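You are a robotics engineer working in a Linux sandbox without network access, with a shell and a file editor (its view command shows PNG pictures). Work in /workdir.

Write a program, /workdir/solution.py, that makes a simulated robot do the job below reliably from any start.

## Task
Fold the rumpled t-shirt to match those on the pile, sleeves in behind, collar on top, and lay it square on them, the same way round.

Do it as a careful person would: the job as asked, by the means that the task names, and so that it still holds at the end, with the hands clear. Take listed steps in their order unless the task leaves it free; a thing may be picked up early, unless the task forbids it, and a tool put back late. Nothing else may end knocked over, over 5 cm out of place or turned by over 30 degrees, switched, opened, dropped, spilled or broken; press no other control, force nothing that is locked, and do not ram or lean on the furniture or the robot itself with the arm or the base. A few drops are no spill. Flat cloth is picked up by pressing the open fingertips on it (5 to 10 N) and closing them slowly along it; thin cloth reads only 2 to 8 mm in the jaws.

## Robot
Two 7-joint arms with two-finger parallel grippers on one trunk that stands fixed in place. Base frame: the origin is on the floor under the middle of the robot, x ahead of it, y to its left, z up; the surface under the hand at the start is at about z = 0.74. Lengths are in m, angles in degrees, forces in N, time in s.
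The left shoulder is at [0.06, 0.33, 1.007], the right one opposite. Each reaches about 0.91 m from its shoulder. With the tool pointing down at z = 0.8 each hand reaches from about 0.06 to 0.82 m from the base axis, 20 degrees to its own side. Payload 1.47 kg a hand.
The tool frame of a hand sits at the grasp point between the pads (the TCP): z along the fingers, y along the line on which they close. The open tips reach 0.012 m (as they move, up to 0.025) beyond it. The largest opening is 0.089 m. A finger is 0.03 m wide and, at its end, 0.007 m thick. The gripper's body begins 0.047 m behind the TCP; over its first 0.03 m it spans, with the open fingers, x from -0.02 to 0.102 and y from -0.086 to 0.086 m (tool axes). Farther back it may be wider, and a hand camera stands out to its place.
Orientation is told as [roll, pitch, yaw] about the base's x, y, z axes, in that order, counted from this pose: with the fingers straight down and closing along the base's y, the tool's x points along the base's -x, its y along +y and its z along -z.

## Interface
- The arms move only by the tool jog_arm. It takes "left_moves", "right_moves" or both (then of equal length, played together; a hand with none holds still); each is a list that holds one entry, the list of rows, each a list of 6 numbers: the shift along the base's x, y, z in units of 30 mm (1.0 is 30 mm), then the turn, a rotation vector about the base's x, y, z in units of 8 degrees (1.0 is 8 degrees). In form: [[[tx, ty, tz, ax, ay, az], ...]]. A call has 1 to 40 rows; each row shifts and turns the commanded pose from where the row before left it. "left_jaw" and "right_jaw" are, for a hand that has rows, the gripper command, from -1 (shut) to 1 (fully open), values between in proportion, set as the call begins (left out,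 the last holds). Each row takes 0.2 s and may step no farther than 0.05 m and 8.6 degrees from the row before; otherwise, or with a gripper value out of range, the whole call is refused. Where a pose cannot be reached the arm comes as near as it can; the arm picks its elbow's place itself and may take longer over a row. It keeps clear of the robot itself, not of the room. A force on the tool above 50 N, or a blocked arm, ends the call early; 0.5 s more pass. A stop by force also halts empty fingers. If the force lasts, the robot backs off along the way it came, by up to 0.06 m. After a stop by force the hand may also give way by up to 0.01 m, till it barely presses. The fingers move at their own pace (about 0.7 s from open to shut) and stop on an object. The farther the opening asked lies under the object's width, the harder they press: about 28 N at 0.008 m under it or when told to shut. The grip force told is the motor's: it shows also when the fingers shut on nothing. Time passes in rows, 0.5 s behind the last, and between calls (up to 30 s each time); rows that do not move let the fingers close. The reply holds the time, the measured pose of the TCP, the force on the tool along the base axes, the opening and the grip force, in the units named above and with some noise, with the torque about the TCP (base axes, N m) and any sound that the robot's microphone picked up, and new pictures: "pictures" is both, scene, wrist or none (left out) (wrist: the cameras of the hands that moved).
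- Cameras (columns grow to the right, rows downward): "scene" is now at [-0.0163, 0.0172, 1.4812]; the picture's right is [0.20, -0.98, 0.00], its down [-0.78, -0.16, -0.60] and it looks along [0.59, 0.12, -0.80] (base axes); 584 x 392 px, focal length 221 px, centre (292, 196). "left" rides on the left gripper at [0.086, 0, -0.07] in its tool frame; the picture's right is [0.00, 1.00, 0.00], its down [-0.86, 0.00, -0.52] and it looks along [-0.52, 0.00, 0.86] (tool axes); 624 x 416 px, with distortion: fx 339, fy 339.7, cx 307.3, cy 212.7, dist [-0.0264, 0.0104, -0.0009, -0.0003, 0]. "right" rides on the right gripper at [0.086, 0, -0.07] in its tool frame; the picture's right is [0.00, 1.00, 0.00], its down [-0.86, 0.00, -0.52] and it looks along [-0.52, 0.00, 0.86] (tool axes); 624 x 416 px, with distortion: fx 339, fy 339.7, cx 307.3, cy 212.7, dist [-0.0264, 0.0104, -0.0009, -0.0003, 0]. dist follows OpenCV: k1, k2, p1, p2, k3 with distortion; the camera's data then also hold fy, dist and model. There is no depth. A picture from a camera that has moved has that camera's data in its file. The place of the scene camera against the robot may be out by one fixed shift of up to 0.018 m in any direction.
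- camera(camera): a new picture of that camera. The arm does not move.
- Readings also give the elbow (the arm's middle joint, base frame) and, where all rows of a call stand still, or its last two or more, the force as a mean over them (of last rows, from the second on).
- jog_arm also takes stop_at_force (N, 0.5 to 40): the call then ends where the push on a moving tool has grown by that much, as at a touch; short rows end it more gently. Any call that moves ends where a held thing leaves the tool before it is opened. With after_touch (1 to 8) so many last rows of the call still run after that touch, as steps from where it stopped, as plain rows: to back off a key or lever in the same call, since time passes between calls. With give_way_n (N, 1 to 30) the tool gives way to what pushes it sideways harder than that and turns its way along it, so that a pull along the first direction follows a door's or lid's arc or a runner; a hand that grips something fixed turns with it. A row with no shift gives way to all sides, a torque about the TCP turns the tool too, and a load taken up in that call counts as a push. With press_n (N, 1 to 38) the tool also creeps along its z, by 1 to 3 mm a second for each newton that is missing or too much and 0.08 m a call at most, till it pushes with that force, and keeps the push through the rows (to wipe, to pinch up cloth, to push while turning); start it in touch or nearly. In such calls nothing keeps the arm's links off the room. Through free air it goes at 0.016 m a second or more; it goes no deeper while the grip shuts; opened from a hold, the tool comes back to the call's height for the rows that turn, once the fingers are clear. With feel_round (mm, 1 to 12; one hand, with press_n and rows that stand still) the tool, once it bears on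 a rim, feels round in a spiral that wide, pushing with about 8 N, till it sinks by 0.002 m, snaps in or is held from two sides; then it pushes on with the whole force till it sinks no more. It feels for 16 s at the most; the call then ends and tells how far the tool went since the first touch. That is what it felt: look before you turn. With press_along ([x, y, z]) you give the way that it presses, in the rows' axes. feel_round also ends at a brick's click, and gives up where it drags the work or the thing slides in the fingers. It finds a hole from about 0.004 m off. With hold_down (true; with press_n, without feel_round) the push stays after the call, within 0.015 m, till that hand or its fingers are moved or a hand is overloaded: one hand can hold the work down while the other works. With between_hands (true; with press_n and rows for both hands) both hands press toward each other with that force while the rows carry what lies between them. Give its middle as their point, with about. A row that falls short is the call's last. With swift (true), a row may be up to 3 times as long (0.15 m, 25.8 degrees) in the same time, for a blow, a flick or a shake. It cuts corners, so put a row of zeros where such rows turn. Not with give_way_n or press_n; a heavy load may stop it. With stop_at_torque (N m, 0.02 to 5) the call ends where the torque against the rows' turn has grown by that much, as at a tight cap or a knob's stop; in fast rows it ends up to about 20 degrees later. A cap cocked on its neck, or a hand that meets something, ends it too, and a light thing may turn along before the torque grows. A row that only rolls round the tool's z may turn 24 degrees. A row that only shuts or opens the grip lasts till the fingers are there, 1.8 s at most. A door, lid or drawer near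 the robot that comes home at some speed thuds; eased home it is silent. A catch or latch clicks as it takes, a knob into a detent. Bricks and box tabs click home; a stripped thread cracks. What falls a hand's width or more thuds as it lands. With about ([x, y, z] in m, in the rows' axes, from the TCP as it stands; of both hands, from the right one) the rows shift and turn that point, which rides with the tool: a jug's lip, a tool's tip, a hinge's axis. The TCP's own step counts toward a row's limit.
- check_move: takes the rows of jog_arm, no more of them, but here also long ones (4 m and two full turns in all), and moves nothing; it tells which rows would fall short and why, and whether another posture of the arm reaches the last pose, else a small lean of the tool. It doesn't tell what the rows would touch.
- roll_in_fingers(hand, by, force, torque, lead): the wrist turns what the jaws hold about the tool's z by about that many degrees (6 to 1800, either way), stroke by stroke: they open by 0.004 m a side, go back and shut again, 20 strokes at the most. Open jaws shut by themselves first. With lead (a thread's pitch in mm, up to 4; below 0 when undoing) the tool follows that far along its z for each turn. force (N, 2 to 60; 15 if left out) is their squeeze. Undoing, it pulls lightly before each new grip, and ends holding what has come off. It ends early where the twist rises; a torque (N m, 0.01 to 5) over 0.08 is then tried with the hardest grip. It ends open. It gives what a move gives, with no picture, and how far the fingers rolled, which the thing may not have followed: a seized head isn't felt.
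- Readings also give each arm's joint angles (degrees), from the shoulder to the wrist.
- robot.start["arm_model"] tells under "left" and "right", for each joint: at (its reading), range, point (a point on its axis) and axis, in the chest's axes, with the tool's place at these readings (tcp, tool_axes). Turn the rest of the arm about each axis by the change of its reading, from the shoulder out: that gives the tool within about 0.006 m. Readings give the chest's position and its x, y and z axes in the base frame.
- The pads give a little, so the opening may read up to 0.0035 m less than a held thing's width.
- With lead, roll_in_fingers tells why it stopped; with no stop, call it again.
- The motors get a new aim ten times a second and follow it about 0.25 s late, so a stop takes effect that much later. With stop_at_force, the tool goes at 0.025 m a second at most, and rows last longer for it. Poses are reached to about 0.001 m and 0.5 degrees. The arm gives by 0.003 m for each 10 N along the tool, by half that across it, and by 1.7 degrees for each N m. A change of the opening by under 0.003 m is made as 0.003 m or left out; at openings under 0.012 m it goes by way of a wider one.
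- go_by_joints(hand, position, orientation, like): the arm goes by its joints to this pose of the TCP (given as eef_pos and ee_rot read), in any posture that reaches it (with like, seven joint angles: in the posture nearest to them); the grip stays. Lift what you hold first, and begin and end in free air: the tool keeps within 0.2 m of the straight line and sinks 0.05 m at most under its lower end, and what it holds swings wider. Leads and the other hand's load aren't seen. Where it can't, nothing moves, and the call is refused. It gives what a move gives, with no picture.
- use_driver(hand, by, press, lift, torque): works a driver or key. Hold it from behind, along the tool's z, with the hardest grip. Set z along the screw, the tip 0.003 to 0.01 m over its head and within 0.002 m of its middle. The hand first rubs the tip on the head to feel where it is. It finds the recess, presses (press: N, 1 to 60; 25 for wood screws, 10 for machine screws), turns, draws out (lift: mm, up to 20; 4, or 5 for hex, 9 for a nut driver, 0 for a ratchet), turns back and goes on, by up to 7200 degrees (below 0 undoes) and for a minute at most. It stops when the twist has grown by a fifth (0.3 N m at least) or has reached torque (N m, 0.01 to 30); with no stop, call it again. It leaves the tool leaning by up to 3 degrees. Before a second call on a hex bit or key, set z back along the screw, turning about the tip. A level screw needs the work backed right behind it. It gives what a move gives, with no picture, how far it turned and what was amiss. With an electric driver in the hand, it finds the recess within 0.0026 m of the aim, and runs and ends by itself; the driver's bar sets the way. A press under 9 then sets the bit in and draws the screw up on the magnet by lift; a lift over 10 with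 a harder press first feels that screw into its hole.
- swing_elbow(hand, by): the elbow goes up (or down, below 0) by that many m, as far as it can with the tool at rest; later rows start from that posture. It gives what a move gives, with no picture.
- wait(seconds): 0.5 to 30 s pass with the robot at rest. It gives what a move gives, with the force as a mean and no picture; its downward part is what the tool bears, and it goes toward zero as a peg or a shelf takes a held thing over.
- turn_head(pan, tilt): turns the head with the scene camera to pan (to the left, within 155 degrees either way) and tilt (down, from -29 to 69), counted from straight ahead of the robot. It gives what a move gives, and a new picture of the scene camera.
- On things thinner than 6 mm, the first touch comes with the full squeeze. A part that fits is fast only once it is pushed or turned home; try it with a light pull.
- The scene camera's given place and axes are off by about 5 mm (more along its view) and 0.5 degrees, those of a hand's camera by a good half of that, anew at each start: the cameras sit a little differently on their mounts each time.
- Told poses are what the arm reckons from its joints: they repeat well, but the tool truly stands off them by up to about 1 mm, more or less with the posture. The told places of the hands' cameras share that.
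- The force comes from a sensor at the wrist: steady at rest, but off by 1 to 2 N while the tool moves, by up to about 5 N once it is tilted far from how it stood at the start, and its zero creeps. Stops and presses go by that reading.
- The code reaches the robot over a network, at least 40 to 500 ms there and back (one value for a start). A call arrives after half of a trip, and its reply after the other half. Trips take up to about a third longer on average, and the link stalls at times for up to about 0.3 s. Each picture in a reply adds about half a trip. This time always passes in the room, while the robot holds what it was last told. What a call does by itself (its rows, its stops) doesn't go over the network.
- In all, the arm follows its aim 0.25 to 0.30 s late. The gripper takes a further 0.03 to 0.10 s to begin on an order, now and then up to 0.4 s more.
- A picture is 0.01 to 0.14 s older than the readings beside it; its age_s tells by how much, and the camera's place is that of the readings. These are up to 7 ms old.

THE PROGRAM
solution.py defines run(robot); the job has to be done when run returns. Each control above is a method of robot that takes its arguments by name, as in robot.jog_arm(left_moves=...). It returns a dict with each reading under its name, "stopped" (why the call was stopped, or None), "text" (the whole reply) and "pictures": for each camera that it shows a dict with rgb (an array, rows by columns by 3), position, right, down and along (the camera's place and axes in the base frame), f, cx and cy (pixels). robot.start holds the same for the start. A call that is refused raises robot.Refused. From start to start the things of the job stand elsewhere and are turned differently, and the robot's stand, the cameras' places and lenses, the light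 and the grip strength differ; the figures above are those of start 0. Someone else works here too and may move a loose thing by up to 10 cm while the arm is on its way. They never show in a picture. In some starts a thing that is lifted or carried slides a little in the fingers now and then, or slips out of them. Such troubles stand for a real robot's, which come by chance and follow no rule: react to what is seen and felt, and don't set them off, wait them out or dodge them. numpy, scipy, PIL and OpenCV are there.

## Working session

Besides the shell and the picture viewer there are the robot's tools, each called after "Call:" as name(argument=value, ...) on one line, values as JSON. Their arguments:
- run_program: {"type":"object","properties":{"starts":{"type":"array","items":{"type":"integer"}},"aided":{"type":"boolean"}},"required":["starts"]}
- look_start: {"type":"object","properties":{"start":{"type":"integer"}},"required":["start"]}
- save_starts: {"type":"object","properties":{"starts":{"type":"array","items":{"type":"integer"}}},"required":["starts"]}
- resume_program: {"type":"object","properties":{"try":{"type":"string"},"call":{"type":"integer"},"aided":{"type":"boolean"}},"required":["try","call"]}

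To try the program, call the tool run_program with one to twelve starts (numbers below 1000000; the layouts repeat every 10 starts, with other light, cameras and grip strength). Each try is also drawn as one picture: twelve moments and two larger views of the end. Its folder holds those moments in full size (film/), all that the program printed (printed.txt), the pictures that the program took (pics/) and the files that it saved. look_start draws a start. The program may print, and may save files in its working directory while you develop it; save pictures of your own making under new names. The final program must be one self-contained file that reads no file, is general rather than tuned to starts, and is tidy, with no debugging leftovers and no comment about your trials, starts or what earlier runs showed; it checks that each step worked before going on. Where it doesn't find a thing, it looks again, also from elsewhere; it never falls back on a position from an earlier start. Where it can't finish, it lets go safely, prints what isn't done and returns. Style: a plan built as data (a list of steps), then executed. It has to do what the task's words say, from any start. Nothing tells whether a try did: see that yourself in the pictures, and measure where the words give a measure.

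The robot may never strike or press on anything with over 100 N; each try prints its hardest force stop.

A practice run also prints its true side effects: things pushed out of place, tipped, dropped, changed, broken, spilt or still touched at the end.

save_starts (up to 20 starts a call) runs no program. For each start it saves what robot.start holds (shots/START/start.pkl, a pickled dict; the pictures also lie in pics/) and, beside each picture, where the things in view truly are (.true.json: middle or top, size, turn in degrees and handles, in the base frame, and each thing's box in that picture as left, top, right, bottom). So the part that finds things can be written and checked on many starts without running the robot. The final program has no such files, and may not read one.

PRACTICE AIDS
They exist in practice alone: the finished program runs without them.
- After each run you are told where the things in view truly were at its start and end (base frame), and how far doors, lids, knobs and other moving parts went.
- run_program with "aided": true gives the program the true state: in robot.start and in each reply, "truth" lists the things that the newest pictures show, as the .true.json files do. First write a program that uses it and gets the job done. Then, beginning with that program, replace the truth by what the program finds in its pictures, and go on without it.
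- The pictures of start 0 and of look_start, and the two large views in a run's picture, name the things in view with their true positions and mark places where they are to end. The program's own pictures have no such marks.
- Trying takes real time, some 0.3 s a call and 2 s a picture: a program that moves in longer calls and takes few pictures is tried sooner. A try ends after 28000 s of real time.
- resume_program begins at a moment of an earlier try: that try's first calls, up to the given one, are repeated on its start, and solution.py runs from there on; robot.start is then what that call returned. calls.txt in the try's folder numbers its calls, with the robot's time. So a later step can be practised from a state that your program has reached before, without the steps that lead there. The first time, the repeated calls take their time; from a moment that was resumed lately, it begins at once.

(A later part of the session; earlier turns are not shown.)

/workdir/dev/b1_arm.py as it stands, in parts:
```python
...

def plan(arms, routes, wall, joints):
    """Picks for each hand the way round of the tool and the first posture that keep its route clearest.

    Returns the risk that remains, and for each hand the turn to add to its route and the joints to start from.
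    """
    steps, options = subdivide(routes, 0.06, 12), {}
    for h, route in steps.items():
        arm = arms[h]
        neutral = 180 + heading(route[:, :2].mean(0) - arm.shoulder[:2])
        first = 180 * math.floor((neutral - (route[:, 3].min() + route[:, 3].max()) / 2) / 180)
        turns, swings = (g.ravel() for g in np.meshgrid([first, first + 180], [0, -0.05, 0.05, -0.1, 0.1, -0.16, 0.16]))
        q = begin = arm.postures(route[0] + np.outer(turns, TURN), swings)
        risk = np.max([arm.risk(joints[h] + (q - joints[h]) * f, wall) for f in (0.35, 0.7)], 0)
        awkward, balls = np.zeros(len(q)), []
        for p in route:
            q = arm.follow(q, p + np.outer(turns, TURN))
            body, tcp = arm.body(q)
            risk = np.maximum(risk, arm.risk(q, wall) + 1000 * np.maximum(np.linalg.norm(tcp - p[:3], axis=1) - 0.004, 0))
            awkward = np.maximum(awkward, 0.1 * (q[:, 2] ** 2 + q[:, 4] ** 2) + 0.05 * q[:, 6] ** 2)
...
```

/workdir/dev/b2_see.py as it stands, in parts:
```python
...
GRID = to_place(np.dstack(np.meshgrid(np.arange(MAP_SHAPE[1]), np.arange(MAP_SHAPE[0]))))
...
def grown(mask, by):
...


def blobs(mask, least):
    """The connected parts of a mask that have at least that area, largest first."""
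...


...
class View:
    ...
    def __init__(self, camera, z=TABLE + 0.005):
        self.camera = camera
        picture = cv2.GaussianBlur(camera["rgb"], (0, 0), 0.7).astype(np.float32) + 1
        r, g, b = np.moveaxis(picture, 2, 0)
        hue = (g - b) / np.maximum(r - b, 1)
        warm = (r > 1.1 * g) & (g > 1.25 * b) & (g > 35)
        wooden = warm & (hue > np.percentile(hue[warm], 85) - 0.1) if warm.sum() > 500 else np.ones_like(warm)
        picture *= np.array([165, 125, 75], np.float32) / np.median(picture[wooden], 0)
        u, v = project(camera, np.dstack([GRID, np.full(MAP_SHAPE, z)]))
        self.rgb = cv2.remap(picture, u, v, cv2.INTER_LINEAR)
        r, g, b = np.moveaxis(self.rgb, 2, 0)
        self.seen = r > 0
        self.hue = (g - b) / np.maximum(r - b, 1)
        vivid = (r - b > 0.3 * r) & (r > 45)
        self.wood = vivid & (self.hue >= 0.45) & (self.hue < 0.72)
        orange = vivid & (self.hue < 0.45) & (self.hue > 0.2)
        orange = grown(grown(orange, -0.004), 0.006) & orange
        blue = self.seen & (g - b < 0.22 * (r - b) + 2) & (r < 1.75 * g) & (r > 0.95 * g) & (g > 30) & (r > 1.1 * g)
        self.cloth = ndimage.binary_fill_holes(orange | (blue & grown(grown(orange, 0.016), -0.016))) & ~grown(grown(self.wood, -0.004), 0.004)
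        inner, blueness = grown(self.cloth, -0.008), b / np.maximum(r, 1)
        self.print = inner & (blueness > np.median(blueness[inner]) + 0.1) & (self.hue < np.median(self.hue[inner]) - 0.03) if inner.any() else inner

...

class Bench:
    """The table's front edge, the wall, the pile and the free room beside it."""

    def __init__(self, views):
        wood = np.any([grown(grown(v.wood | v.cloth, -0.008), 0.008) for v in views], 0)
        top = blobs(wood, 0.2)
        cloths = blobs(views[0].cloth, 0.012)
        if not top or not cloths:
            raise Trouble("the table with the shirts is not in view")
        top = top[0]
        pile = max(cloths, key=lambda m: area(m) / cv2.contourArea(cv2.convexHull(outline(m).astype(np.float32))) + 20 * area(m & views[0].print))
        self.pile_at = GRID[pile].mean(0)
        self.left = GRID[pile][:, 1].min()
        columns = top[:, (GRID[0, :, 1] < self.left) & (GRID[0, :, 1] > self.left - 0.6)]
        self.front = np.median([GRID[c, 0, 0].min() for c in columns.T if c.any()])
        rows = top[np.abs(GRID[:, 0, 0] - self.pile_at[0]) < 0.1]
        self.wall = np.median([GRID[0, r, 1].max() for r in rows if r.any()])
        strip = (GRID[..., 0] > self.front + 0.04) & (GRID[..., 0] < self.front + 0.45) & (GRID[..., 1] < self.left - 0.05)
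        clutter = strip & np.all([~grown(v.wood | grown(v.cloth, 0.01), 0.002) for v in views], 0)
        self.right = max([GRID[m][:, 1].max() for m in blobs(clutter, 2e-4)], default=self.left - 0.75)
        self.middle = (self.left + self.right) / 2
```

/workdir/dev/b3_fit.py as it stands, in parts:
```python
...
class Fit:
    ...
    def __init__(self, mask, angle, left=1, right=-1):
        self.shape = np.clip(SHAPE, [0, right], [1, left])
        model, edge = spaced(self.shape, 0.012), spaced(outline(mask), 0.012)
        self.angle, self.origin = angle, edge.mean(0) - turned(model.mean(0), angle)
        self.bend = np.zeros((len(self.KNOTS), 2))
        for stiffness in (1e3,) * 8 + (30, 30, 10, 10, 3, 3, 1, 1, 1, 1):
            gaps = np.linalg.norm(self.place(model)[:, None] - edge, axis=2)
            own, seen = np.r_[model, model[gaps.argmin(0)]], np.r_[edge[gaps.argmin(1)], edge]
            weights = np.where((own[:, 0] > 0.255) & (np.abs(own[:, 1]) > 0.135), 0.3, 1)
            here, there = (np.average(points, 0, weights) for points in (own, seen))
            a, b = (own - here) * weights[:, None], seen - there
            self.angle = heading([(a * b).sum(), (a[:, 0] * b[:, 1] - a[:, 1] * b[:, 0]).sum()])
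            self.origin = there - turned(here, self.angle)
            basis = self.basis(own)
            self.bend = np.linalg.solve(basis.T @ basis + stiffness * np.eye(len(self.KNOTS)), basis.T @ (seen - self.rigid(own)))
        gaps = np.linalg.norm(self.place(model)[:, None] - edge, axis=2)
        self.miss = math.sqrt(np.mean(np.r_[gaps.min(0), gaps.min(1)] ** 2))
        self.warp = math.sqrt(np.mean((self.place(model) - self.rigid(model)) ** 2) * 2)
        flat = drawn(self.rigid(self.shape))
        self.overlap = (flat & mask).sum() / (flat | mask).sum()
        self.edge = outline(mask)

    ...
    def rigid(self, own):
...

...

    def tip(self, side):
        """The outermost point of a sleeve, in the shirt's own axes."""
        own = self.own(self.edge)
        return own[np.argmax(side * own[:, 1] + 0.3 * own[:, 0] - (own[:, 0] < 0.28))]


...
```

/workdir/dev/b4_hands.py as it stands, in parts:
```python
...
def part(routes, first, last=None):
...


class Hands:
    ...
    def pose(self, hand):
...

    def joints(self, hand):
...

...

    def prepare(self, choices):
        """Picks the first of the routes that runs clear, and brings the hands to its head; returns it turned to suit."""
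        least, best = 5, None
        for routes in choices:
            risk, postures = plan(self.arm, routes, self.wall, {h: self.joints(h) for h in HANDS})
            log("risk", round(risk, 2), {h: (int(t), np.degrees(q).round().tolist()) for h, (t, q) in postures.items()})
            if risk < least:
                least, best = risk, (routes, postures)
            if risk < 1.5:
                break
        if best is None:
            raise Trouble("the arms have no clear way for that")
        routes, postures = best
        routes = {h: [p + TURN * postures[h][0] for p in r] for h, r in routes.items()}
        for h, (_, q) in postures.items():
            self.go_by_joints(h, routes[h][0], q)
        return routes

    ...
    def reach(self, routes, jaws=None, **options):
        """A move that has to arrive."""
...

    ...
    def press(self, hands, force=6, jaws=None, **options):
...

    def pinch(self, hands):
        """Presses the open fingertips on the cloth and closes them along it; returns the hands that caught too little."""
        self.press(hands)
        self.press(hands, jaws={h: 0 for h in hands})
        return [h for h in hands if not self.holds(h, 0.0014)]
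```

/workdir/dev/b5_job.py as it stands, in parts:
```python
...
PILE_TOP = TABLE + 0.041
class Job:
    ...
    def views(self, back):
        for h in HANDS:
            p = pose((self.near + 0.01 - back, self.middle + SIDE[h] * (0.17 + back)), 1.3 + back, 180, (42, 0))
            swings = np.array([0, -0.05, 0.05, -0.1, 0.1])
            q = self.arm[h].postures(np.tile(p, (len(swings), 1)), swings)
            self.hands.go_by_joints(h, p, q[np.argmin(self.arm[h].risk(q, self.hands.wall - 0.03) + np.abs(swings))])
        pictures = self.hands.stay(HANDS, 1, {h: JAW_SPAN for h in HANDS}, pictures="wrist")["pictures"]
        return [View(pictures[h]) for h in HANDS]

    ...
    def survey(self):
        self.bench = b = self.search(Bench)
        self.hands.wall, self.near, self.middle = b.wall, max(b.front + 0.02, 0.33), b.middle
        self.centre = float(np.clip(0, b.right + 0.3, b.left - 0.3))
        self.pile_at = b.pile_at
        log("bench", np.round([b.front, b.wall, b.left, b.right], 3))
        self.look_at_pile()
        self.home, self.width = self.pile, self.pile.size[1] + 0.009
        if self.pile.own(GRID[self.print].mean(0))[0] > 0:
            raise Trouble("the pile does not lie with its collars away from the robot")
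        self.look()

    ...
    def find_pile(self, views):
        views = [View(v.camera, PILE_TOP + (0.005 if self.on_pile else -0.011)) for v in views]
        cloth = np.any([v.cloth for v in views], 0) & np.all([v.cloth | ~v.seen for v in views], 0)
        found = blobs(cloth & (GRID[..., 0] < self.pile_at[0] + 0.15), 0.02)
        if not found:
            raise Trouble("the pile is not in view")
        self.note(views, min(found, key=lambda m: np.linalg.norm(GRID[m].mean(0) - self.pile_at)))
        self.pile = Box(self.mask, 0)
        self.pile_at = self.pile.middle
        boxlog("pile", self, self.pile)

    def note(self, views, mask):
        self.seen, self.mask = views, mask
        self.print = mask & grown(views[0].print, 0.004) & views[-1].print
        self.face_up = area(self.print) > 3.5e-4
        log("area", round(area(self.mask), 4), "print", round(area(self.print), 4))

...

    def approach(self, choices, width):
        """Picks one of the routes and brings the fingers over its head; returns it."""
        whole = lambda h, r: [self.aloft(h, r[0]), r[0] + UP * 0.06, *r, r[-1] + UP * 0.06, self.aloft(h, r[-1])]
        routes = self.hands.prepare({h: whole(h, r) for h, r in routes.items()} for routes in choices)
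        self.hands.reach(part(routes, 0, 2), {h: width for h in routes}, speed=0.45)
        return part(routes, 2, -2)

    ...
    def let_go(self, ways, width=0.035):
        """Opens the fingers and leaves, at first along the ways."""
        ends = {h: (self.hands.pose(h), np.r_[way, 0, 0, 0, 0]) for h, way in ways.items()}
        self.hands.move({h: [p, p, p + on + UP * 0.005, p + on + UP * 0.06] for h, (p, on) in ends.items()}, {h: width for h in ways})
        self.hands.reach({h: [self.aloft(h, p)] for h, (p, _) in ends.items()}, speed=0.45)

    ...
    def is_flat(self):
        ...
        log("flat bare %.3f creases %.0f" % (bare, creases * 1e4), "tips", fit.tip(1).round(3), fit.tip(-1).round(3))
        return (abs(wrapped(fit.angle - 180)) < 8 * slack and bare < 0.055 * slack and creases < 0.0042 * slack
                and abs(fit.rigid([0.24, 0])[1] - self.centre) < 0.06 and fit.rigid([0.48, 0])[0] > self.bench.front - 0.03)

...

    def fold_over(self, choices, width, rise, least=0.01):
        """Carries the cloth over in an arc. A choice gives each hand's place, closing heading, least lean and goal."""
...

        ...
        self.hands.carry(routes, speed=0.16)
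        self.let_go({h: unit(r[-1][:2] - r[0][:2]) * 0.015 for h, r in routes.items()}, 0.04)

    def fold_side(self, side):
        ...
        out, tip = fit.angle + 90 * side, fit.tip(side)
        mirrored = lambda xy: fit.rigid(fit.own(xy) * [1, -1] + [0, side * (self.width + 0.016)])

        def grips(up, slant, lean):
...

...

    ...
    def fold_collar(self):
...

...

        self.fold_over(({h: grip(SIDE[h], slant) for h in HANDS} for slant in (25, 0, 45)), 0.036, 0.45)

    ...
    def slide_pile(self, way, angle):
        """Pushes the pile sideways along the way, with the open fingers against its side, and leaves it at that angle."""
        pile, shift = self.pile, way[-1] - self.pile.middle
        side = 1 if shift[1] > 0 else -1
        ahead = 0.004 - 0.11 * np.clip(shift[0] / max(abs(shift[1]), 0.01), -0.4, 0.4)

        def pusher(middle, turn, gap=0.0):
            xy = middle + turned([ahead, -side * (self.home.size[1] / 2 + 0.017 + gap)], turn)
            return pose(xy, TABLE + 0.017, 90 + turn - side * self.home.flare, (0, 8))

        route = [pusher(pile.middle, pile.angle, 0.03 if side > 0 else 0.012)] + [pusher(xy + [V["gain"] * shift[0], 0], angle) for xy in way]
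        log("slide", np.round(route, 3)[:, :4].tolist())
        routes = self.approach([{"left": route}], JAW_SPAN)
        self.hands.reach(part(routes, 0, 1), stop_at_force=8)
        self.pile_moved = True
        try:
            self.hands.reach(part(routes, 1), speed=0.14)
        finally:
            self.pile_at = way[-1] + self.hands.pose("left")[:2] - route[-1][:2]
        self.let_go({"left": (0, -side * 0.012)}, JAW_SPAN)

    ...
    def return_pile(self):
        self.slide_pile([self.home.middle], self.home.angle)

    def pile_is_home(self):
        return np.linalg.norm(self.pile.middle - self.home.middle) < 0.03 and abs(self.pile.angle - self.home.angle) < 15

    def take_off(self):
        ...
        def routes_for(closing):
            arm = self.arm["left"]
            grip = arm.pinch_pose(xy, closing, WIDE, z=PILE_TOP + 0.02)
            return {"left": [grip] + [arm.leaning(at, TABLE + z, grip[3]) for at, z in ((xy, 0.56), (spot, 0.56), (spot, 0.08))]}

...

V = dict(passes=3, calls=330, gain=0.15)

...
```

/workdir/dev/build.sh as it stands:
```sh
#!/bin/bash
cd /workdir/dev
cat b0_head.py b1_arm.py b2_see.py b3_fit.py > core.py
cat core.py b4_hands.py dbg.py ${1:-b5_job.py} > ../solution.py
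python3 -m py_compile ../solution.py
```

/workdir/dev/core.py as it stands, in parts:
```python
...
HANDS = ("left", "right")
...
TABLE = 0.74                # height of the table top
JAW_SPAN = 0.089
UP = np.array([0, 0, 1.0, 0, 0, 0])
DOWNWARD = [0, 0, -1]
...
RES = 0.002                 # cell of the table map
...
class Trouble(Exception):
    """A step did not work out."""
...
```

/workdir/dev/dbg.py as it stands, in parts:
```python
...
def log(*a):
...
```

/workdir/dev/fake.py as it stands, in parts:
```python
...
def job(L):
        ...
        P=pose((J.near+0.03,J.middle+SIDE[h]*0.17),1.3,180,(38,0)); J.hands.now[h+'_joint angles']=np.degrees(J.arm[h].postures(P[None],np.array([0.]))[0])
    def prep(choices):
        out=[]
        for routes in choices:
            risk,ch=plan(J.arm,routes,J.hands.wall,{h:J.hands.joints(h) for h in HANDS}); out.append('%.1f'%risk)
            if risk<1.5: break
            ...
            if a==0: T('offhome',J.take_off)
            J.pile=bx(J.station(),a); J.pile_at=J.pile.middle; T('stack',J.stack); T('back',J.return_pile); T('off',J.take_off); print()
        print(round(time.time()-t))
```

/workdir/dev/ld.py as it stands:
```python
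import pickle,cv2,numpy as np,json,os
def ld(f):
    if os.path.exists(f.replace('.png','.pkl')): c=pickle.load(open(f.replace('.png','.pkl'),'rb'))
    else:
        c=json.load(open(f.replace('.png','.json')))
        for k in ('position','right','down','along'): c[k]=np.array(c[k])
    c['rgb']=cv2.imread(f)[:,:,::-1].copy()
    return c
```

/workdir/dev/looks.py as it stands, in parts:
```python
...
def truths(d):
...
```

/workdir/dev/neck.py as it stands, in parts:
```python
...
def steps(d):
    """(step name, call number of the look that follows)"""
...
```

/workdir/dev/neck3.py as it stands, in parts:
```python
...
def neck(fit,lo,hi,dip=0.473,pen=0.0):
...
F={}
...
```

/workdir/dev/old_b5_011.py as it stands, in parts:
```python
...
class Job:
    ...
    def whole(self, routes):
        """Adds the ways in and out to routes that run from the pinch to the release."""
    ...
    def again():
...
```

```bash
cd /workdir/dev && python3 plog.py 034_start21 034_start22 034_start24 034_start25 034_start26 | cut -c1-220
```

```text
034_start21
 c5 top [0.604, 0.607] +1 bot (9,5) -1
   pile [0.604 0.608] [0.235 0.211] angle 1.0 flare 2.9 jut 0.003 print 0.0039 [-0.044  0.009] creases 15
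   16 jog_arm t 40.5 real 37.1 stop stopped in row 3 (left hand): the force on the tool changed by as much as was asked; the commande
   30 jog_arm t 71.5 real 13.0 stop stopped in row 2 (left hand): the force on the tool changed by as much as was asked; the commande
   44 jog_arm t 103.2 real 9.5 stop stopped in row 1 (right hand): the force on the tool changed by as much as was asked; the command
 c90 top [0.604, 0.607] +1 bot (9,5) -1
   pile [0.604 0.608] [0.235 0.211] angle 1.3 flare 3.0 jut 0.003 print 0.0041 [-0.042  0.009] creases 15
   pile [0.524 0.063] [0.23  0.207] angle -1.4 flare 3.0 jut 0.007 print 0.0028 [-0.048  0.009] creases 17
   pile [0.511 0.061] [0.239 0.224] angle -2.1 flare 1.0 jut 0.005 print 0.0038 [-0.031  0.003] creases 23
 c119 top [0.609, 0.607] +2 bot (14,1) +2 | corners (-116,100) (-112,-101) (98,-118) (104,106) hem (102,50) (99,-66) neck (105,16) top 34
   pile [0.603 0.605] [0.243 0.229] angle 1.5 flare 1.7 jut 0.011 print 0.0045 [-0.031  0.004] creases 24
034_start22
 c6 top [0.455, 0.507] +1 bot (8,5) -1
   pile [0.452 0.508] [0.229 0.206] angle 1.0 flare 3.0 jut 0.003 print 0.0039 [-0.043  0.008] creases 15
   17 jog_arm t 43.8 real 41.9 stop stopped in row 4 (left hand): the force on the tool changed by as much as was asked; the commande
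   32 jog_arm t 89.9 real 18.8 stop stopped in row 2 (left hand): the force on the tool changed by as much as was asked; the commande
   47 jog_arm t 133.8 real 12.0 stop stopped in row 1 (left hand): the force on the tool changed by as much as was asked; the command
 c95 top [0.455, 0.507] +1 bot (8,5) -1
   pile [0.452 0.508] [0.228 0.206] angle 1.1 flare 3.1 jut 0.003 print 0.0040 [-0.042  0.008] creases 15
   pile [ 0.433 -0.023] [0.225 0.205] angle 3.8 flare 2.5 jut 0.006 print 0.0025 [-0.043  0.009] creases 17
   pile [ 0.429 -0.023] [0.243 0.219] angle -6.0 flare 10.9 jut 0.009 print 0.0029 [-0.038 -0.005] creases 30
 c128 top [0.467, 0.508] +2 bot (12,3) +2 | corners (-106,95) (-109,-86) (116,-110) (124,102) hem (117,42) (108,-47) neck (100,2) top 39
   pile [0.467 0.508] [0.238 0.213] angle 0.8 flare 2.1 jut 0.004 print 0.0042 [-0.046  0.005] creases 29
034_start24
 c5 top [0.554, 0.507] +1 bot (9,5) -1
   pile [0.548 0.509] [0.227 0.205] angle 1.2 flare 2.7 jut 0.003 print 0.0037 [-0.042  0.008] creases 15
   16 jog_arm t 37.4 real 37.0 stop stopped in row 3 (left hand): the force on the tool changed by as much as was asked; the commande
   30 jog_arm t 72.7 real 14.3 stop stopped in row 2 (left hand): the force on the tool changed by as much as was asked; the commande
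   44 jog_arm t 112.4 real 19.3 stop stopped in row 1 (left hand): the force on the tool changed by as much as was asked; the command
 c91 top [0.554, 0.507] +1 bot (9,5) -1
   pile [0.548 0.509] [0.227 0.205] angle 0.9 flare 3.0 jut 0.003 print 0.0039 [-0.042  0.008] creases 15
   pile [ 0.491 -0.   ] [0.224 0.204] angle 2.1 flare 2.3 jut 0.004 print 0.0022 [-0.043  0.006] creases 20
   pile [ 0.495 -0.005] [0.238 0.229] angle -2.7 flare 2.6 jut 0.011 print 0.0035 [-0.042 -0.026] creases 30
 c120 top [0.549, 0.511] +2 bot (15,-2) +1 | corners (-99,-99) (122,-118) (148,70) (-87,99) hem (133,26) (113,-54) neck (107,-45) top 35
   pile [0.552 0.51 ] [0.243 0.227] angle -3.0 flare 1.1 jut 0.009 print 0.0042 [-0.045 -0.028] creases 28
034_start25
 c6 top [0.504, 0.357] +1 bot (9,5) -1
   pile [0.5   0.366] [0.231 0.208] angle 1.5 flare 2.8 jut 0.002 print 0.0037 [-0.043  0.009] creases 15
   17 jog_arm t 43.5 real 41.9 stop stopped in row 4 (right hand): the force on the tool changed by as much as was asked; the command
   32 jog_arm t 83.7 real 14.8 stop stopped in row 2 (left hand): the force on the tool changed by as much as was asked; the commande
   47 jog_arm t 128.6 real 8.5 stop stopped in row 1 (left hand): the force on the tool changed by as much as was asked; the commande
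   80 jog_arm t 202.3 real 14.6 stop stopped in row 1 (right hand): the force on the tool changed by as much as was asked; the comman
   95 jog_arm t 238.6 real 12.9 stop stopped in row 1 (left hand): the force on the tool changed by as much as was asked; the command
   119 jog_arm t 293.6 real 13.8 stop stopped in row 2 (left hand): the force on the tool changed by as much as was asked; the comman
   134 jog_arm t 337.3 real 11.5 stop stopped in row 2 (left hand): the force on the tool changed by as much as was asked; the comman
   149 jog_arm t 379.5 real 8.8 stop stopped in row 2 (left hand): the force on the tool changed by as much as was asked; the command
   166 jog_arm t 421.4 real 5.0 stop stopped in row 1 (right hand): the force on the tool changed by as much as was asked; the comman
 c214 top [0.504, 0.357] +1 bot (9,5) -1
   pile [0.5   0.367] [0.231 0.208] angle 1.5 flare 2.8 jut 0.003 print 0.0037 [-0.043  0.009] creases 15
   pile [ 0.446 -0.03 ] [0.23  0.202] angle 3.6 flare 2.7 jut 0.004 print 0.0027 [-0.049  0.004] creases 17
   pile [ 0.446 -0.033] [0.246 0.231] angle 4.5 flare 0.2 jut 0.005 print 0.0045 [-0.061 -0.008] creases 39
 c244 top [0.494, 0.366] +3 bot (10,0) +1 | corners (-112,99) (-103,-102) (117,-109) (124,98) hem (114,45) (101,-52) neck (95,-10) top 42
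   pile [0.488 0.376] [0.248 0.234] angle 3.1 flare 0.4 jut 0.005 print 0.0043 [-0.06  -0.011] creases 41
034_start26
 c5 top [0.554, 0.607] +1 bot (9,5) -1
   pile [0.554 0.609] [0.228 0.206] angle 1.4 flare 3.0 jut 0.003 print 0.0038 [-0.041  0.008] creases 15
   16 jog_arm t 41.3 real 37.6 stop stopped in row 3 (left hand): the force on the tool changed by as much as was asked; the commande
   31 jog_arm t 81.4 real 17.4 stop stopped in row 2 (right hand): the force on the tool changed by as much as was asked; the command
   46 jog_arm t 121.3 real 9.4 stop stopped in row 1 (left hand): the force on the tool changed by as much as was asked; the commande
 c94 top [0.554, 0.607] +1 bot (9,5) -1
   pile [0.553 0.609] [0.228 0.205] angle 1.0 flare 2.9 jut 0.003 print 0.0039 [-0.041  0.008] creases 16
   pile [0.487 0.076] [0.227 0.207] angle 1.3 flare 2.4 jut 0.005 print 0.0024 [-0.042  0.01 ] creases 16
   pile [0.481 0.079] [0.246 0.228] angle -8.2 flare 13.9 jut 0.008 print 0.0030 [-0.023 -0.009] creases 17
   123 jog_arm t 306.6 real 32.4 stop stopped in row 16 (left hand): the force on the tool passed its limit at 50 N (the readings are
   124 jog_arm t 309.1 real 14.3 stop stopped in row 5 (left hand): the held thing left the tool; the commanded pose is now the measu
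   pile [0.576 0.42 ] [0.214 0.26 ] angle -13.3 flare 8.5 jut 0.009 print 0.0034 [-0.023  0.028] creases 37
   131 jog_arm t 328.2 real 2.2 stop stopped in row 2 (left hand): the force on the tool changed by as much as was asked; the command
   pile [0.583 0.426] [0.234 0.257] angle -22.6 flare 4.6 jut 0.008 print 0.0035 [-0.034  0.021] creases 42
 c143 top [0.561, 0.643] +1 bot (8,-32) -3 | corners (-119,100) (-101,-101) (106,-109) (107,105) hem (103,52) (102,-42) neck (101,24) top 40
   pile [0.555 0.639] [0.237 0.25 ] angle 0.4 flare 5.0 jut 0.006 print 0.0042 [-0.032  0.009] creases 29
 c157 top [0.561, 0.643] +1 bot (8,-32) -3 | corners (-119,100) (-102,-102) (106,-109) (107,105) hem (103,52) (102,-42) neck (101,22) top 38
   pile [0.555 0.64 ] [0.237 0.248] angle 0.3 flare 5.2 jut 0.008 print 0.0041 [-0.031  0.006] creases 28
 c171 top [0.561, 0.643] +1 bot (8,-32) -3 | corners (-119,100) (-102,-102) (105,-110) (107,105) hem (103,51) (102,-43) neck (101,20) top 38
   pile [0.555 0.639] [0.238 0.246] angle 0.1 flare 4.8 jut 0.008 print 0.0041 [-0.032  0.007] creases 27
 c185 top [0.561, 0.643] +1 bot (8,-32) -3 | corners (-119,100) (-102,-102) (105,-110) (107,104) hem (103,51) (102,-44) neck (102,20) top 38
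   pile [0.554 0.639] [0.236 0.246] angle 0.2 flare 4.9 jut 0.008 print 0.0041 [-0.031  0.007] creases 26
```

```bash
cd /workdir/dev && python3 - <<'E'
from neck import steps
from looks import truths
import glob
for d in sorted(glob.glob('../runs/034_start2*')):
    T=truths(d); S=steps(d)
    print(d[-2:],[(s.split()[0][:2]+s.split()[-2][:3],int((T[n]['top_z']-0.74)*1000)) for s,n in S if n in T][-8:])
print(T[S[-1][1]])
E
ls ../runs/034_start21/film | head -20
```

```text
20 [('slpil', 83), ('tathe', 102), ('slpil', 102), ('slpil', 102), ('slpil', 102), ('slpil', 102), ('slpil', 102), ('slpil', 102)]
21 [('spshi', 44), ('lafac', 20), ('fosid', 33), ('fosid', 34), ('foend', 53), ('slto', 53), ('drthe', 75), ('slpil', 75)]
22 [('spshi', 36), ('lafac', 36), ('fosid', 38), ('fosid', 40), ('foend', 41), ('slto', 41), ('drthe', 80), ('slpil', 80)]
23 [('slpil', 84), ('tathe', 90), ('slpil', 90), ('slpil', 90), ('slpil', 90), ('slpil', 90), ('slpil', 90), ('slpil', 90)]
24 [('spshi', 30), ('lafac', 26), ('fosid', 33), ('fosid', 36), ('foend', 56), ('slto', 56), ('drthe', 77), ('slpil', 76)]
25 [('lafac', 28), ('lafac', 21), ('fosid', 26), ('fosid', 32), ('foend', 46), ('slto', 46), ('drthe', 83), ('slpil', 83)]
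26 [('slto', 49), ('drthe', 81), ('slpil', 81), ('slpil', 81), ('slpil', 81), ('tathe', 79), ('tathe', 79), ('tathe', 79)]
27 [('lafac', 27), ('fosid', 37), ('fosid', 37), ('foend', 41), ('slto', 41), ('drthe', 87), ('slpil', 87), ('slpil', 87)]
28 [('lafac', 22), ('fosid', 30), ('fosid', 30), ('foend', 41), ('slto', 41), ('drthe', 78), ('slpil', 78), ('slpil', 78)]
29 [('slpil', 77), ('tathe', 85), ('slpil', 85), ('slpil', 85), ('slpil', 85), ('slpil', 85), ('slpil', 85), ('slpil', 85)]
{'centre': [0.588, -0.061, 0.769], 'corners': [[0.485, -0.068, 0.752], [0.585, -0.19, 0.746], [0.7, -0.134, 0.742], [0.591, 0.054, 0.769]], 'top_z': 0.826, 'own_corners': [[0.588, -0.08, 0.741], [0.64, -0.155, 0.744], [0.656, -0.066, 0.753], [0.585, -0.001, 0.747]], 'lies_open': 0.19, 'neck': [0.623, -0.002, 0.769]}
00_0s.png
01_20s.png
02_40s.png
03_58s.png
04_77s.png
05_95s.png
06_114s.png
07_137s.png
08_163s.png
09_192s.png
10_227s.png
11_267s.png
```

View /workdir/runs/034_start22/film.png

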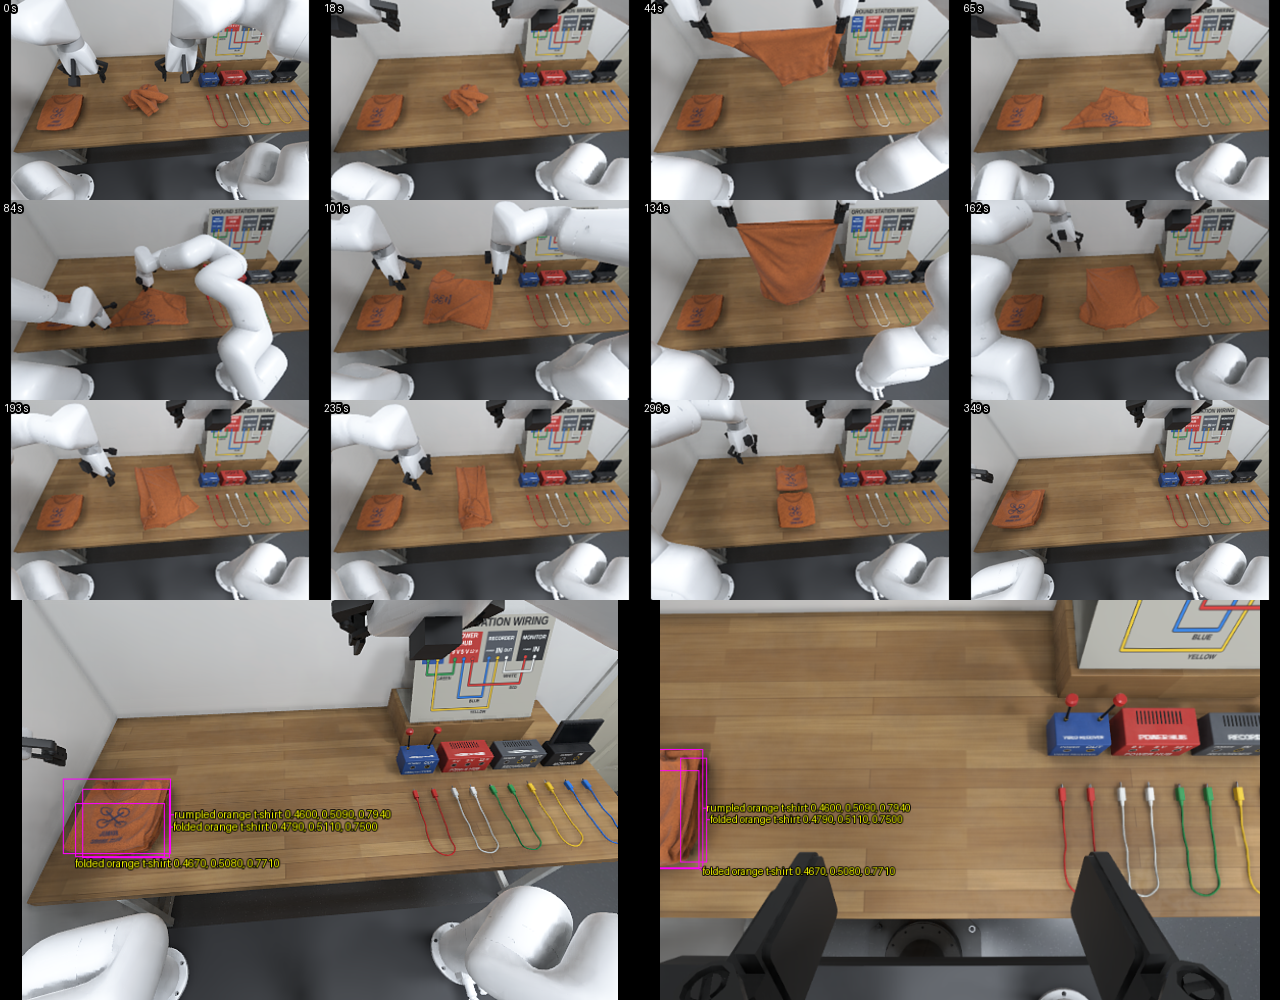

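```bash
cd /workdir/dev && cp b5_job.py old_b5_034.py && python3 - <<'E'
import re
def sub(f,a,b,n=1):
    s=open(f).read(); assert s.count(a)>=1,(f,a); open(f,'w').write(s.replace(a,b) if n==0 else s.replace(a,b,n))
# planner: fixed way round
sub('b1_arm.py','def plan(arms, routes, wall, joints):','def plan(arms, routes, wall, joints, either_way=True):')
sub('b1_arm.py','np.meshgrid([first, first + 180], [0,','np.meshgrid([first, first + 180] if either_way else [0], [0,')
sub('b4_hands.py','def prepare(self, choices):','def prepare(self, choices, either_way=True):')
sub('b4_hands.py','least, best = 5, None','least, best = 3.5, None')
sub('b4_hands.py','{h: self.joints(h) for h in HANDS})','{h: self.joints(h) for h in HANDS}, either_way)')
sub('b4_hands.py','''        self.press(hands)
        self.press(hands, jaws''','''        for _ in range(3):
            self.press(hands)
            if all(self.now[h + "_wrist_force"][2] > 2.5 for h in hands):
                break
        self.press(hands, jaws''')
# fingers unseen
sub('b2_see.py','''        self.seen = r > 0
''','''        across, down = np.abs(u - camera["cx"]) / camera["f"], (v - camera["cy"]) / camera["f"]
        behind_fingers = (down > 0.09) & (across < 0.06 + 0.35 * down)
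        self.seen = (r > 0) & ~behind_fingers
''')
sub('b2_see.py','blue = self.seen & (g - b','blue = (g - b')
sub('b2_see.py','''class Bench:''','''def agreed(views, layer, slack=0):
    """The cells that some view counts to that layer while no other view that sees them denies it."""
    layers = [getattr(view, layer) for view in views]
    return np.any(layers, 0) & np.all([grown(cells, slack) | ~view.seen for cells, view in zip(layers, views)], 0)


class Bench:''')
sub('b3_fit.py','''    def tip(self, side):''','''    def neck(self):
        """Where the middle of the neck lies, by the line of collar and shoulders."""
        own, across = self.own(self.edge), np.arange(-0.076, 0.077, RES)
        line = np.interp(np.abs(across), [0, 0.03, 0.057, 0.16], [0.468, 0.47, 0.484, 0.432])

        def misfit(shift):
            gaps = np.array([own[np.abs(own[:, 1] - y) < RES, 0].max(initial=0) for y in across + shift]) - line
            return np.mean(np.abs(gaps - np.polyval(np.polyfit(across, gaps, 1), across))) + 0.02 * abs(shift)

        return self.rigid([0.473, min(np.arange(-0.03, 0.031, RES), key=misfit)])

    def tip(self, side):''')
sub('b3_fit.py','''self.angle)



    def region''','''self.angle)

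    def region''')
J='b5_job.py'
sub(J,'{h: JAW_SPAN for h in HANDS}, pictures="wrist")','{h: 0 for h in HANDS}, pictures="wrist")')
sub(J,'self.pile.size[1] + 0.009','self.pile.size[1] + 0.005')
sub(J,'''        cloth = np.any([v.cloth for v in views], 0) & np.all([v.cloth | ~v.seen for v in views], 0)
        found = blobs(cloth & (GRID''','''        found = blobs(agreed(views, "cloth") & (GRID''')
sub(J,'mask & grown(views[0].print, 0.004) & views[-1].print','mask & agreed(views, "print", 0.004)')
sub(J,'def approach(self, choices, width):','def approach(self, choices, width, either_way=True):')
sub(J,'self.hands.prepare({h: whole(h, r) for h, r in routes.items()} for routes in choices)','self.hands.prepare(({h: whole(h, r) for h, r in routes.items()} for routes in choices), either_way)')
sub(J,'''{h: width for h in ways})
        self.hands.reach({h: [self.aloft''','''
                        {h: max(width, self.hands.now[h + "_opening"]) for h in ways})
        self.hands.reach({h: [self.aloft''')
sub(J,'bare < 0.055 * slack','fit.overlap > 0.86 and bare < 0.035 * slack')
sub(J,'def fold_over(self, choices, width, rise, least=0.01):','def fold_over(self, choices, width, rise, least=0.01, sweep=0.015):')
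sub(J,'r[0][:2]) * 0.015 for h','r[0][:2]) * sweep for h')
sub(J,'for slant in (25, 0, 45)), 0.036, 0.45)','for slant in (25, 0, 45)), 0.036, 0.45, sweep=0.035)')
sub(J,'''        mirrored = lambda xy: fit.rigid(fit.own(xy) * [1, -1] + [0, side * (self.width + 0.016)])
''','''        if side < 0:
            self.neck = fit.neck()
        up, across = fit.own(self.neck)
        log("neck", self.neck.round(3), round(across, 3))
        skew = np.clip(across / up, -0.06, 0.06)

        def mirrored(xy):
            x, y = fit.own(xy)
            return fit.rigid([x, 2 * skew * x + side * (self.width + 0.016) - y])
''')
sub(J,'''            return pose(xy, TABLE + 0.017, 90 + turn - side * self.home.flare, (0, 8))

        route = [pusher(pile.middle, pile.angle, 0.03 if side > 0 else 0.012)] + [pusher(xy + [V["gain"] * shift[0], 0], angle) for xy in way]''',
'''            return pose(xy, TABLE + 0.013 + 0.00025 * lean, 90 + turn - side * self.home.flare, (0, lean))

        lean, first = (0, (angle, 0.03)) if side > 0 else (8, (pile.angle, 0.012))
        route = [pusher(pile.middle, *first)] + [pusher(xy + [0.15 * shift[0], 0], angle) for xy in way]''')
sub(J,'self.approach([{"left": route}], JAW_SPAN)','self.approach([{"left": route}], JAW_SPAN, either_way=False)')
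sub(J,'''        self.hands.reach(part(routes, 0, 1), stop_at_force=8)
''','''        self.hands.reach({"left": [routes["left"][0] + UP * 0.003]}, stop_at_force=8)
        self.hands.press(["left"], 4)
''')
sub(J,'self.hands.reach(part(routes, 1), speed=0.14)','self.hands.reach(part(routes, 1), speed=0.14, press_n=4, press_along=DOWNWARD)')
sub(J,'self.let_go({"left": (0, -side * 0.012)}, JAW_SPAN)','self.let_go({"left": (0, -side * 0.012)})')
sub(J,'''        self.slide_pile([self.home.middle], self.home.angle)
''','''        """Pushes the pile to its place or, where it stands too nearly abreast of that, first draws it out again."""
        x, y = self.home.middle - self.pile.middle
        self.slide_pile([self.home.middle if abs(x) < 0.4 * y + 0.015 else self.pile.middle - [0, 0.25]], self.home.angle)
''')
sub(J,'self.home.middle) < 0.03 and','self.home.middle) < 0.035 and')
sub(J,'z=PILE_TOP + 0.02)','z=PILE_TOP + 0.008)')
sub(J,', gain=0.15','')
sub(J,'calls=330','calls=260')
E
sed -i 's/^    def prep(choices):/    def prep(choices,ew=True):/; s/for h in HANDS}); out.append/for h in HANDS},ew); out.append/' fake.py
grep -n "def grown" -A2 b2_see.py; ./build.sh && python3 fake.py
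python3 - <<'E'
exec(open('neck3.py').read().split("print('rigid'")[0])
E=np.array([v[0][1]-v[0][0].own(v[0][0].neck())[1] for v in F.values()])*1000; print(E.round(),E.std())
E
grep -h -B1 "^MISSED" ../runs/024_start*/log.txt ../runs/034_start*/log.txt | grep -o " o0.000[0-9]* \| o0.0 " | sort | uniq -c
```

```text
32:def grown(mask, by):
33-    return (cv2.dilate if by > 0 else cv2.erode)(mask.astype(np.uint8), disc(abs(by))) > 0
34-
L 1
hem 0.0 | rehem 0.0 | left 4.2/1.1 | right 9.0/9.8/5.8/3.0/7.6/0.0 | up 0.0 | fetch 0.8 | [-4.  4. -8.  3.  3.  2. -0. -3. -3.  2. -3.  9.  3. -1.  2. -1.] 3.9906826474875734Traceback (most recent call last):
  File "/workdir/dev/fake.py", line 46, in <module>
    if a==0: T('offhome',J.take_off)
             ~^^^^^^^^^^^^^^^^^^^^^^
  File "/workdir/dev/fake.py", line 30, in T
    try: f()
         ~^^
  File "/workdir/solution.py", line 954, in take_off
    cloth = GRID[np.any(blobs(self.seen[0].cloth, 0.01), 0)]
                              ^^^^^^^^^
AttributeError: 'Job' object has no attribute 'seen'
```

```bash
cd /workdir/dev && sed -i 's/side = 1 if shift\[1\] > 0 else -1/side = 1 if shift[1] > -0.02 else -1/' b5_job.py && python3 - <<'E'
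s=open('fake.py').read()
s=s.replace("            if a==0: T('offhome',J.take_off)","            class Vw: cloth=J.pile.region(0)\n            J.seen=[Vw]\n            if a==0: T('offhome',J.take_off)")
s=s.replace("T('back',J.return_pile); T('off'","T('back',J.return_pile); Vw.cloth=J.pile.region(0); T('off'")
open('fake.py','w').write(s)
E
./build.sh && python3 fake.py
```

```text
L 1
hem 0.0 | rehem 0.0 | left 4.2/1.1 | right 9.0/9.8/5.8/3.0/7.6/0.0 | up 0.0 | fetch 0.8 | offhome 0.0 | stack 0.0 | back 0.0 | off 0.0 | 
left 6.7/4.4/4.7/5.3/3.2/4.8/4.0/1.9/3.5 | right 0.1 | up 0.0 | fetch 0.8 | stack 0.0 | back 0.0 | off 0.0 | 
left 1.2 | right 21.2/79.7/19.6/6.2/90.9/6.9/5.0/90.0/6.1 | up 0.0 | fetch 0.8 | stack 0.0 | back 0.0 | off 0.0 | 
4
L 0
hem 0.0 | rehem 0.0 | left 4.0/3.0/0.0 | right 4.0/3.0/2.5/3.0/2.2/2.2/2.3/1.6/1.6 | up 0.0 | fetch 0.8 | offhome 0.0 | stack 0.0 | back 0.0 | off 0.0 | 
left 6.6/6.5/6.1/4.9/5.3/5.3/4.4/4.1/4.0 | right 0.4 | up 0.0 | fetch 0.8 | stack 0.0 | back 0.0 | off 0.0 | 
left 0.4 | right 7.5/6.6/6.1/5.9/5.2/5.2/4.3/4.1/4.0 | up 0.0 | fetch 0.8 | stack 0.0 | back 0.0 | off 0.0 | 
4
L 6
hem 0.0 | rehem 0.0 | left 4.2/1.1 | right 9.0/9.8/5.8/3.0/7.6/0.0 | up 0.0 | fetch 0.8 | offhome 0.0 | stack 0.0 | back 0.0 | off 0.0 | 
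left 6.7/4.4/4.7/5.3/3.2/4.8/4.0/1.9/3.5 | right 0.1 | up 0.0 | fetch 0.8 | stack 0.0 | back 0.0 | off 0.0 | 
left 1.2 | right 21.2/79.7/19.6/6.2/90.9/6.9/5.0/90.0/6.1 | up 0.0 | fetch 0.8 | stack 0.0 | back 0.0 | off 0.0 | 
4
L 7
hem 0.0 | rehem 0.0 | left 1.1 | right 0.0 | up 0.0 | fetch 0.8 | offhome 0.0 | stack 0.0 | back 0.0 | off 0.0 | 
left 3.2/1.7/3.3/2.4/0.9 | right 0.0 | up 0.0 | fetch 0.8 | stack 0.0 | back 0.0 | off 0.0 | 
left 0.0 | right 3.5/9.3/0.1 | up 0.0 | fetch 0.8 | stack 0.0 | back 0.0 | off 0.0 | 
2
L 2
hem 0.0 | rehem 0.0 | left 0.0 | right 0.0 | up 0.0 | fetch 0.8 | offhome 0.0 | stack 0.0 | back 0.0 | off 0.0 | 
left 1.5 | right 0.0 | up 0.0 | fetch 0.8 | stack 0.0 | back 0.0 | off 0.0 | 
left 1.6/5.3/3.7/1.6/5.3/3.7/1.6/5.3/3.7 | right 1.4 | up 0.0 | fetch 0.8 | stack 0.0 | back 0.0 | off 0.0 | 
3
L 3
hem 0.0 | rehem 0.0 | left 0.0 | right 0.0 | up 0.0 | fetch 0.8 | offhome 0.0 | stack 0.0 | back 0.0 | off 0.0 | 
left 1.5/9.2/1.6/0.5 | right 0.0 | up 0.0 | fetch 0.8 | stack 0.0 | back 0.0 | off 0.0 | 
left 0.0 | right 1.5 | up 0.0 | fetch 0.8 | stack 0.0 | back 0.0 | off 0.0 | 
2
L 5
hem 0.0 | rehem 0.0 | left 0.0 | right 1.0 | up 0.0 | fetch 0.8 | offhome 0.0 | stack 0.0 | back 0.0 | off 0.0 | 
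left 3.4/11.9/0.0 | right 0.0 | up 0.0 | fetch 0.8 | stack 0.0 | back 0.0 | off 0.0 | 
left 0.0 | right 3.2/2.6/3.2/2.2/1.1 | up 0.0 | fetch 0.8 | stack 0.0 | back 0.0 | off 0.0 | 
2
L 9
hem 0.0 | rehem 0.0 | left 0.0 | right 0.0 | up 0.0 | fetch 0.8 | offhome 0.0 | stack 0.0 | back 0.0 | off 0.0 | 
left 0.9 | right 0.0 | up 0.0 | fetch 0.8 | stack 0.0 | back 0.0 | off 0.0 | 
left 0.0 | right 1.5 | up 0.0 | fetch 0.8 | stack 0.0 | back 0.0 | off 0.0 | 
2
```

```bash
cd /workdir/dev && python3 - <<'E'
def sub(f,a,b):
    s=open(f).read(); assert s.count(a)>=1,(f,a); open(f,'w').write(s.replace(a,b,1))
sub('b4_hands.py','least, best = 3.5, None','least, best = math.inf, None')
sub('b4_hands.py','''        if best is None:
            raise Trouble("the arms have no clear way for that")
        routes, postures = best
''','''        routes, postures = best
        if least > 2.5 * len(routes):
            raise Trouble("the arms have no clear way for that")
''')
E
./build.sh
```

```text
(no output)
```

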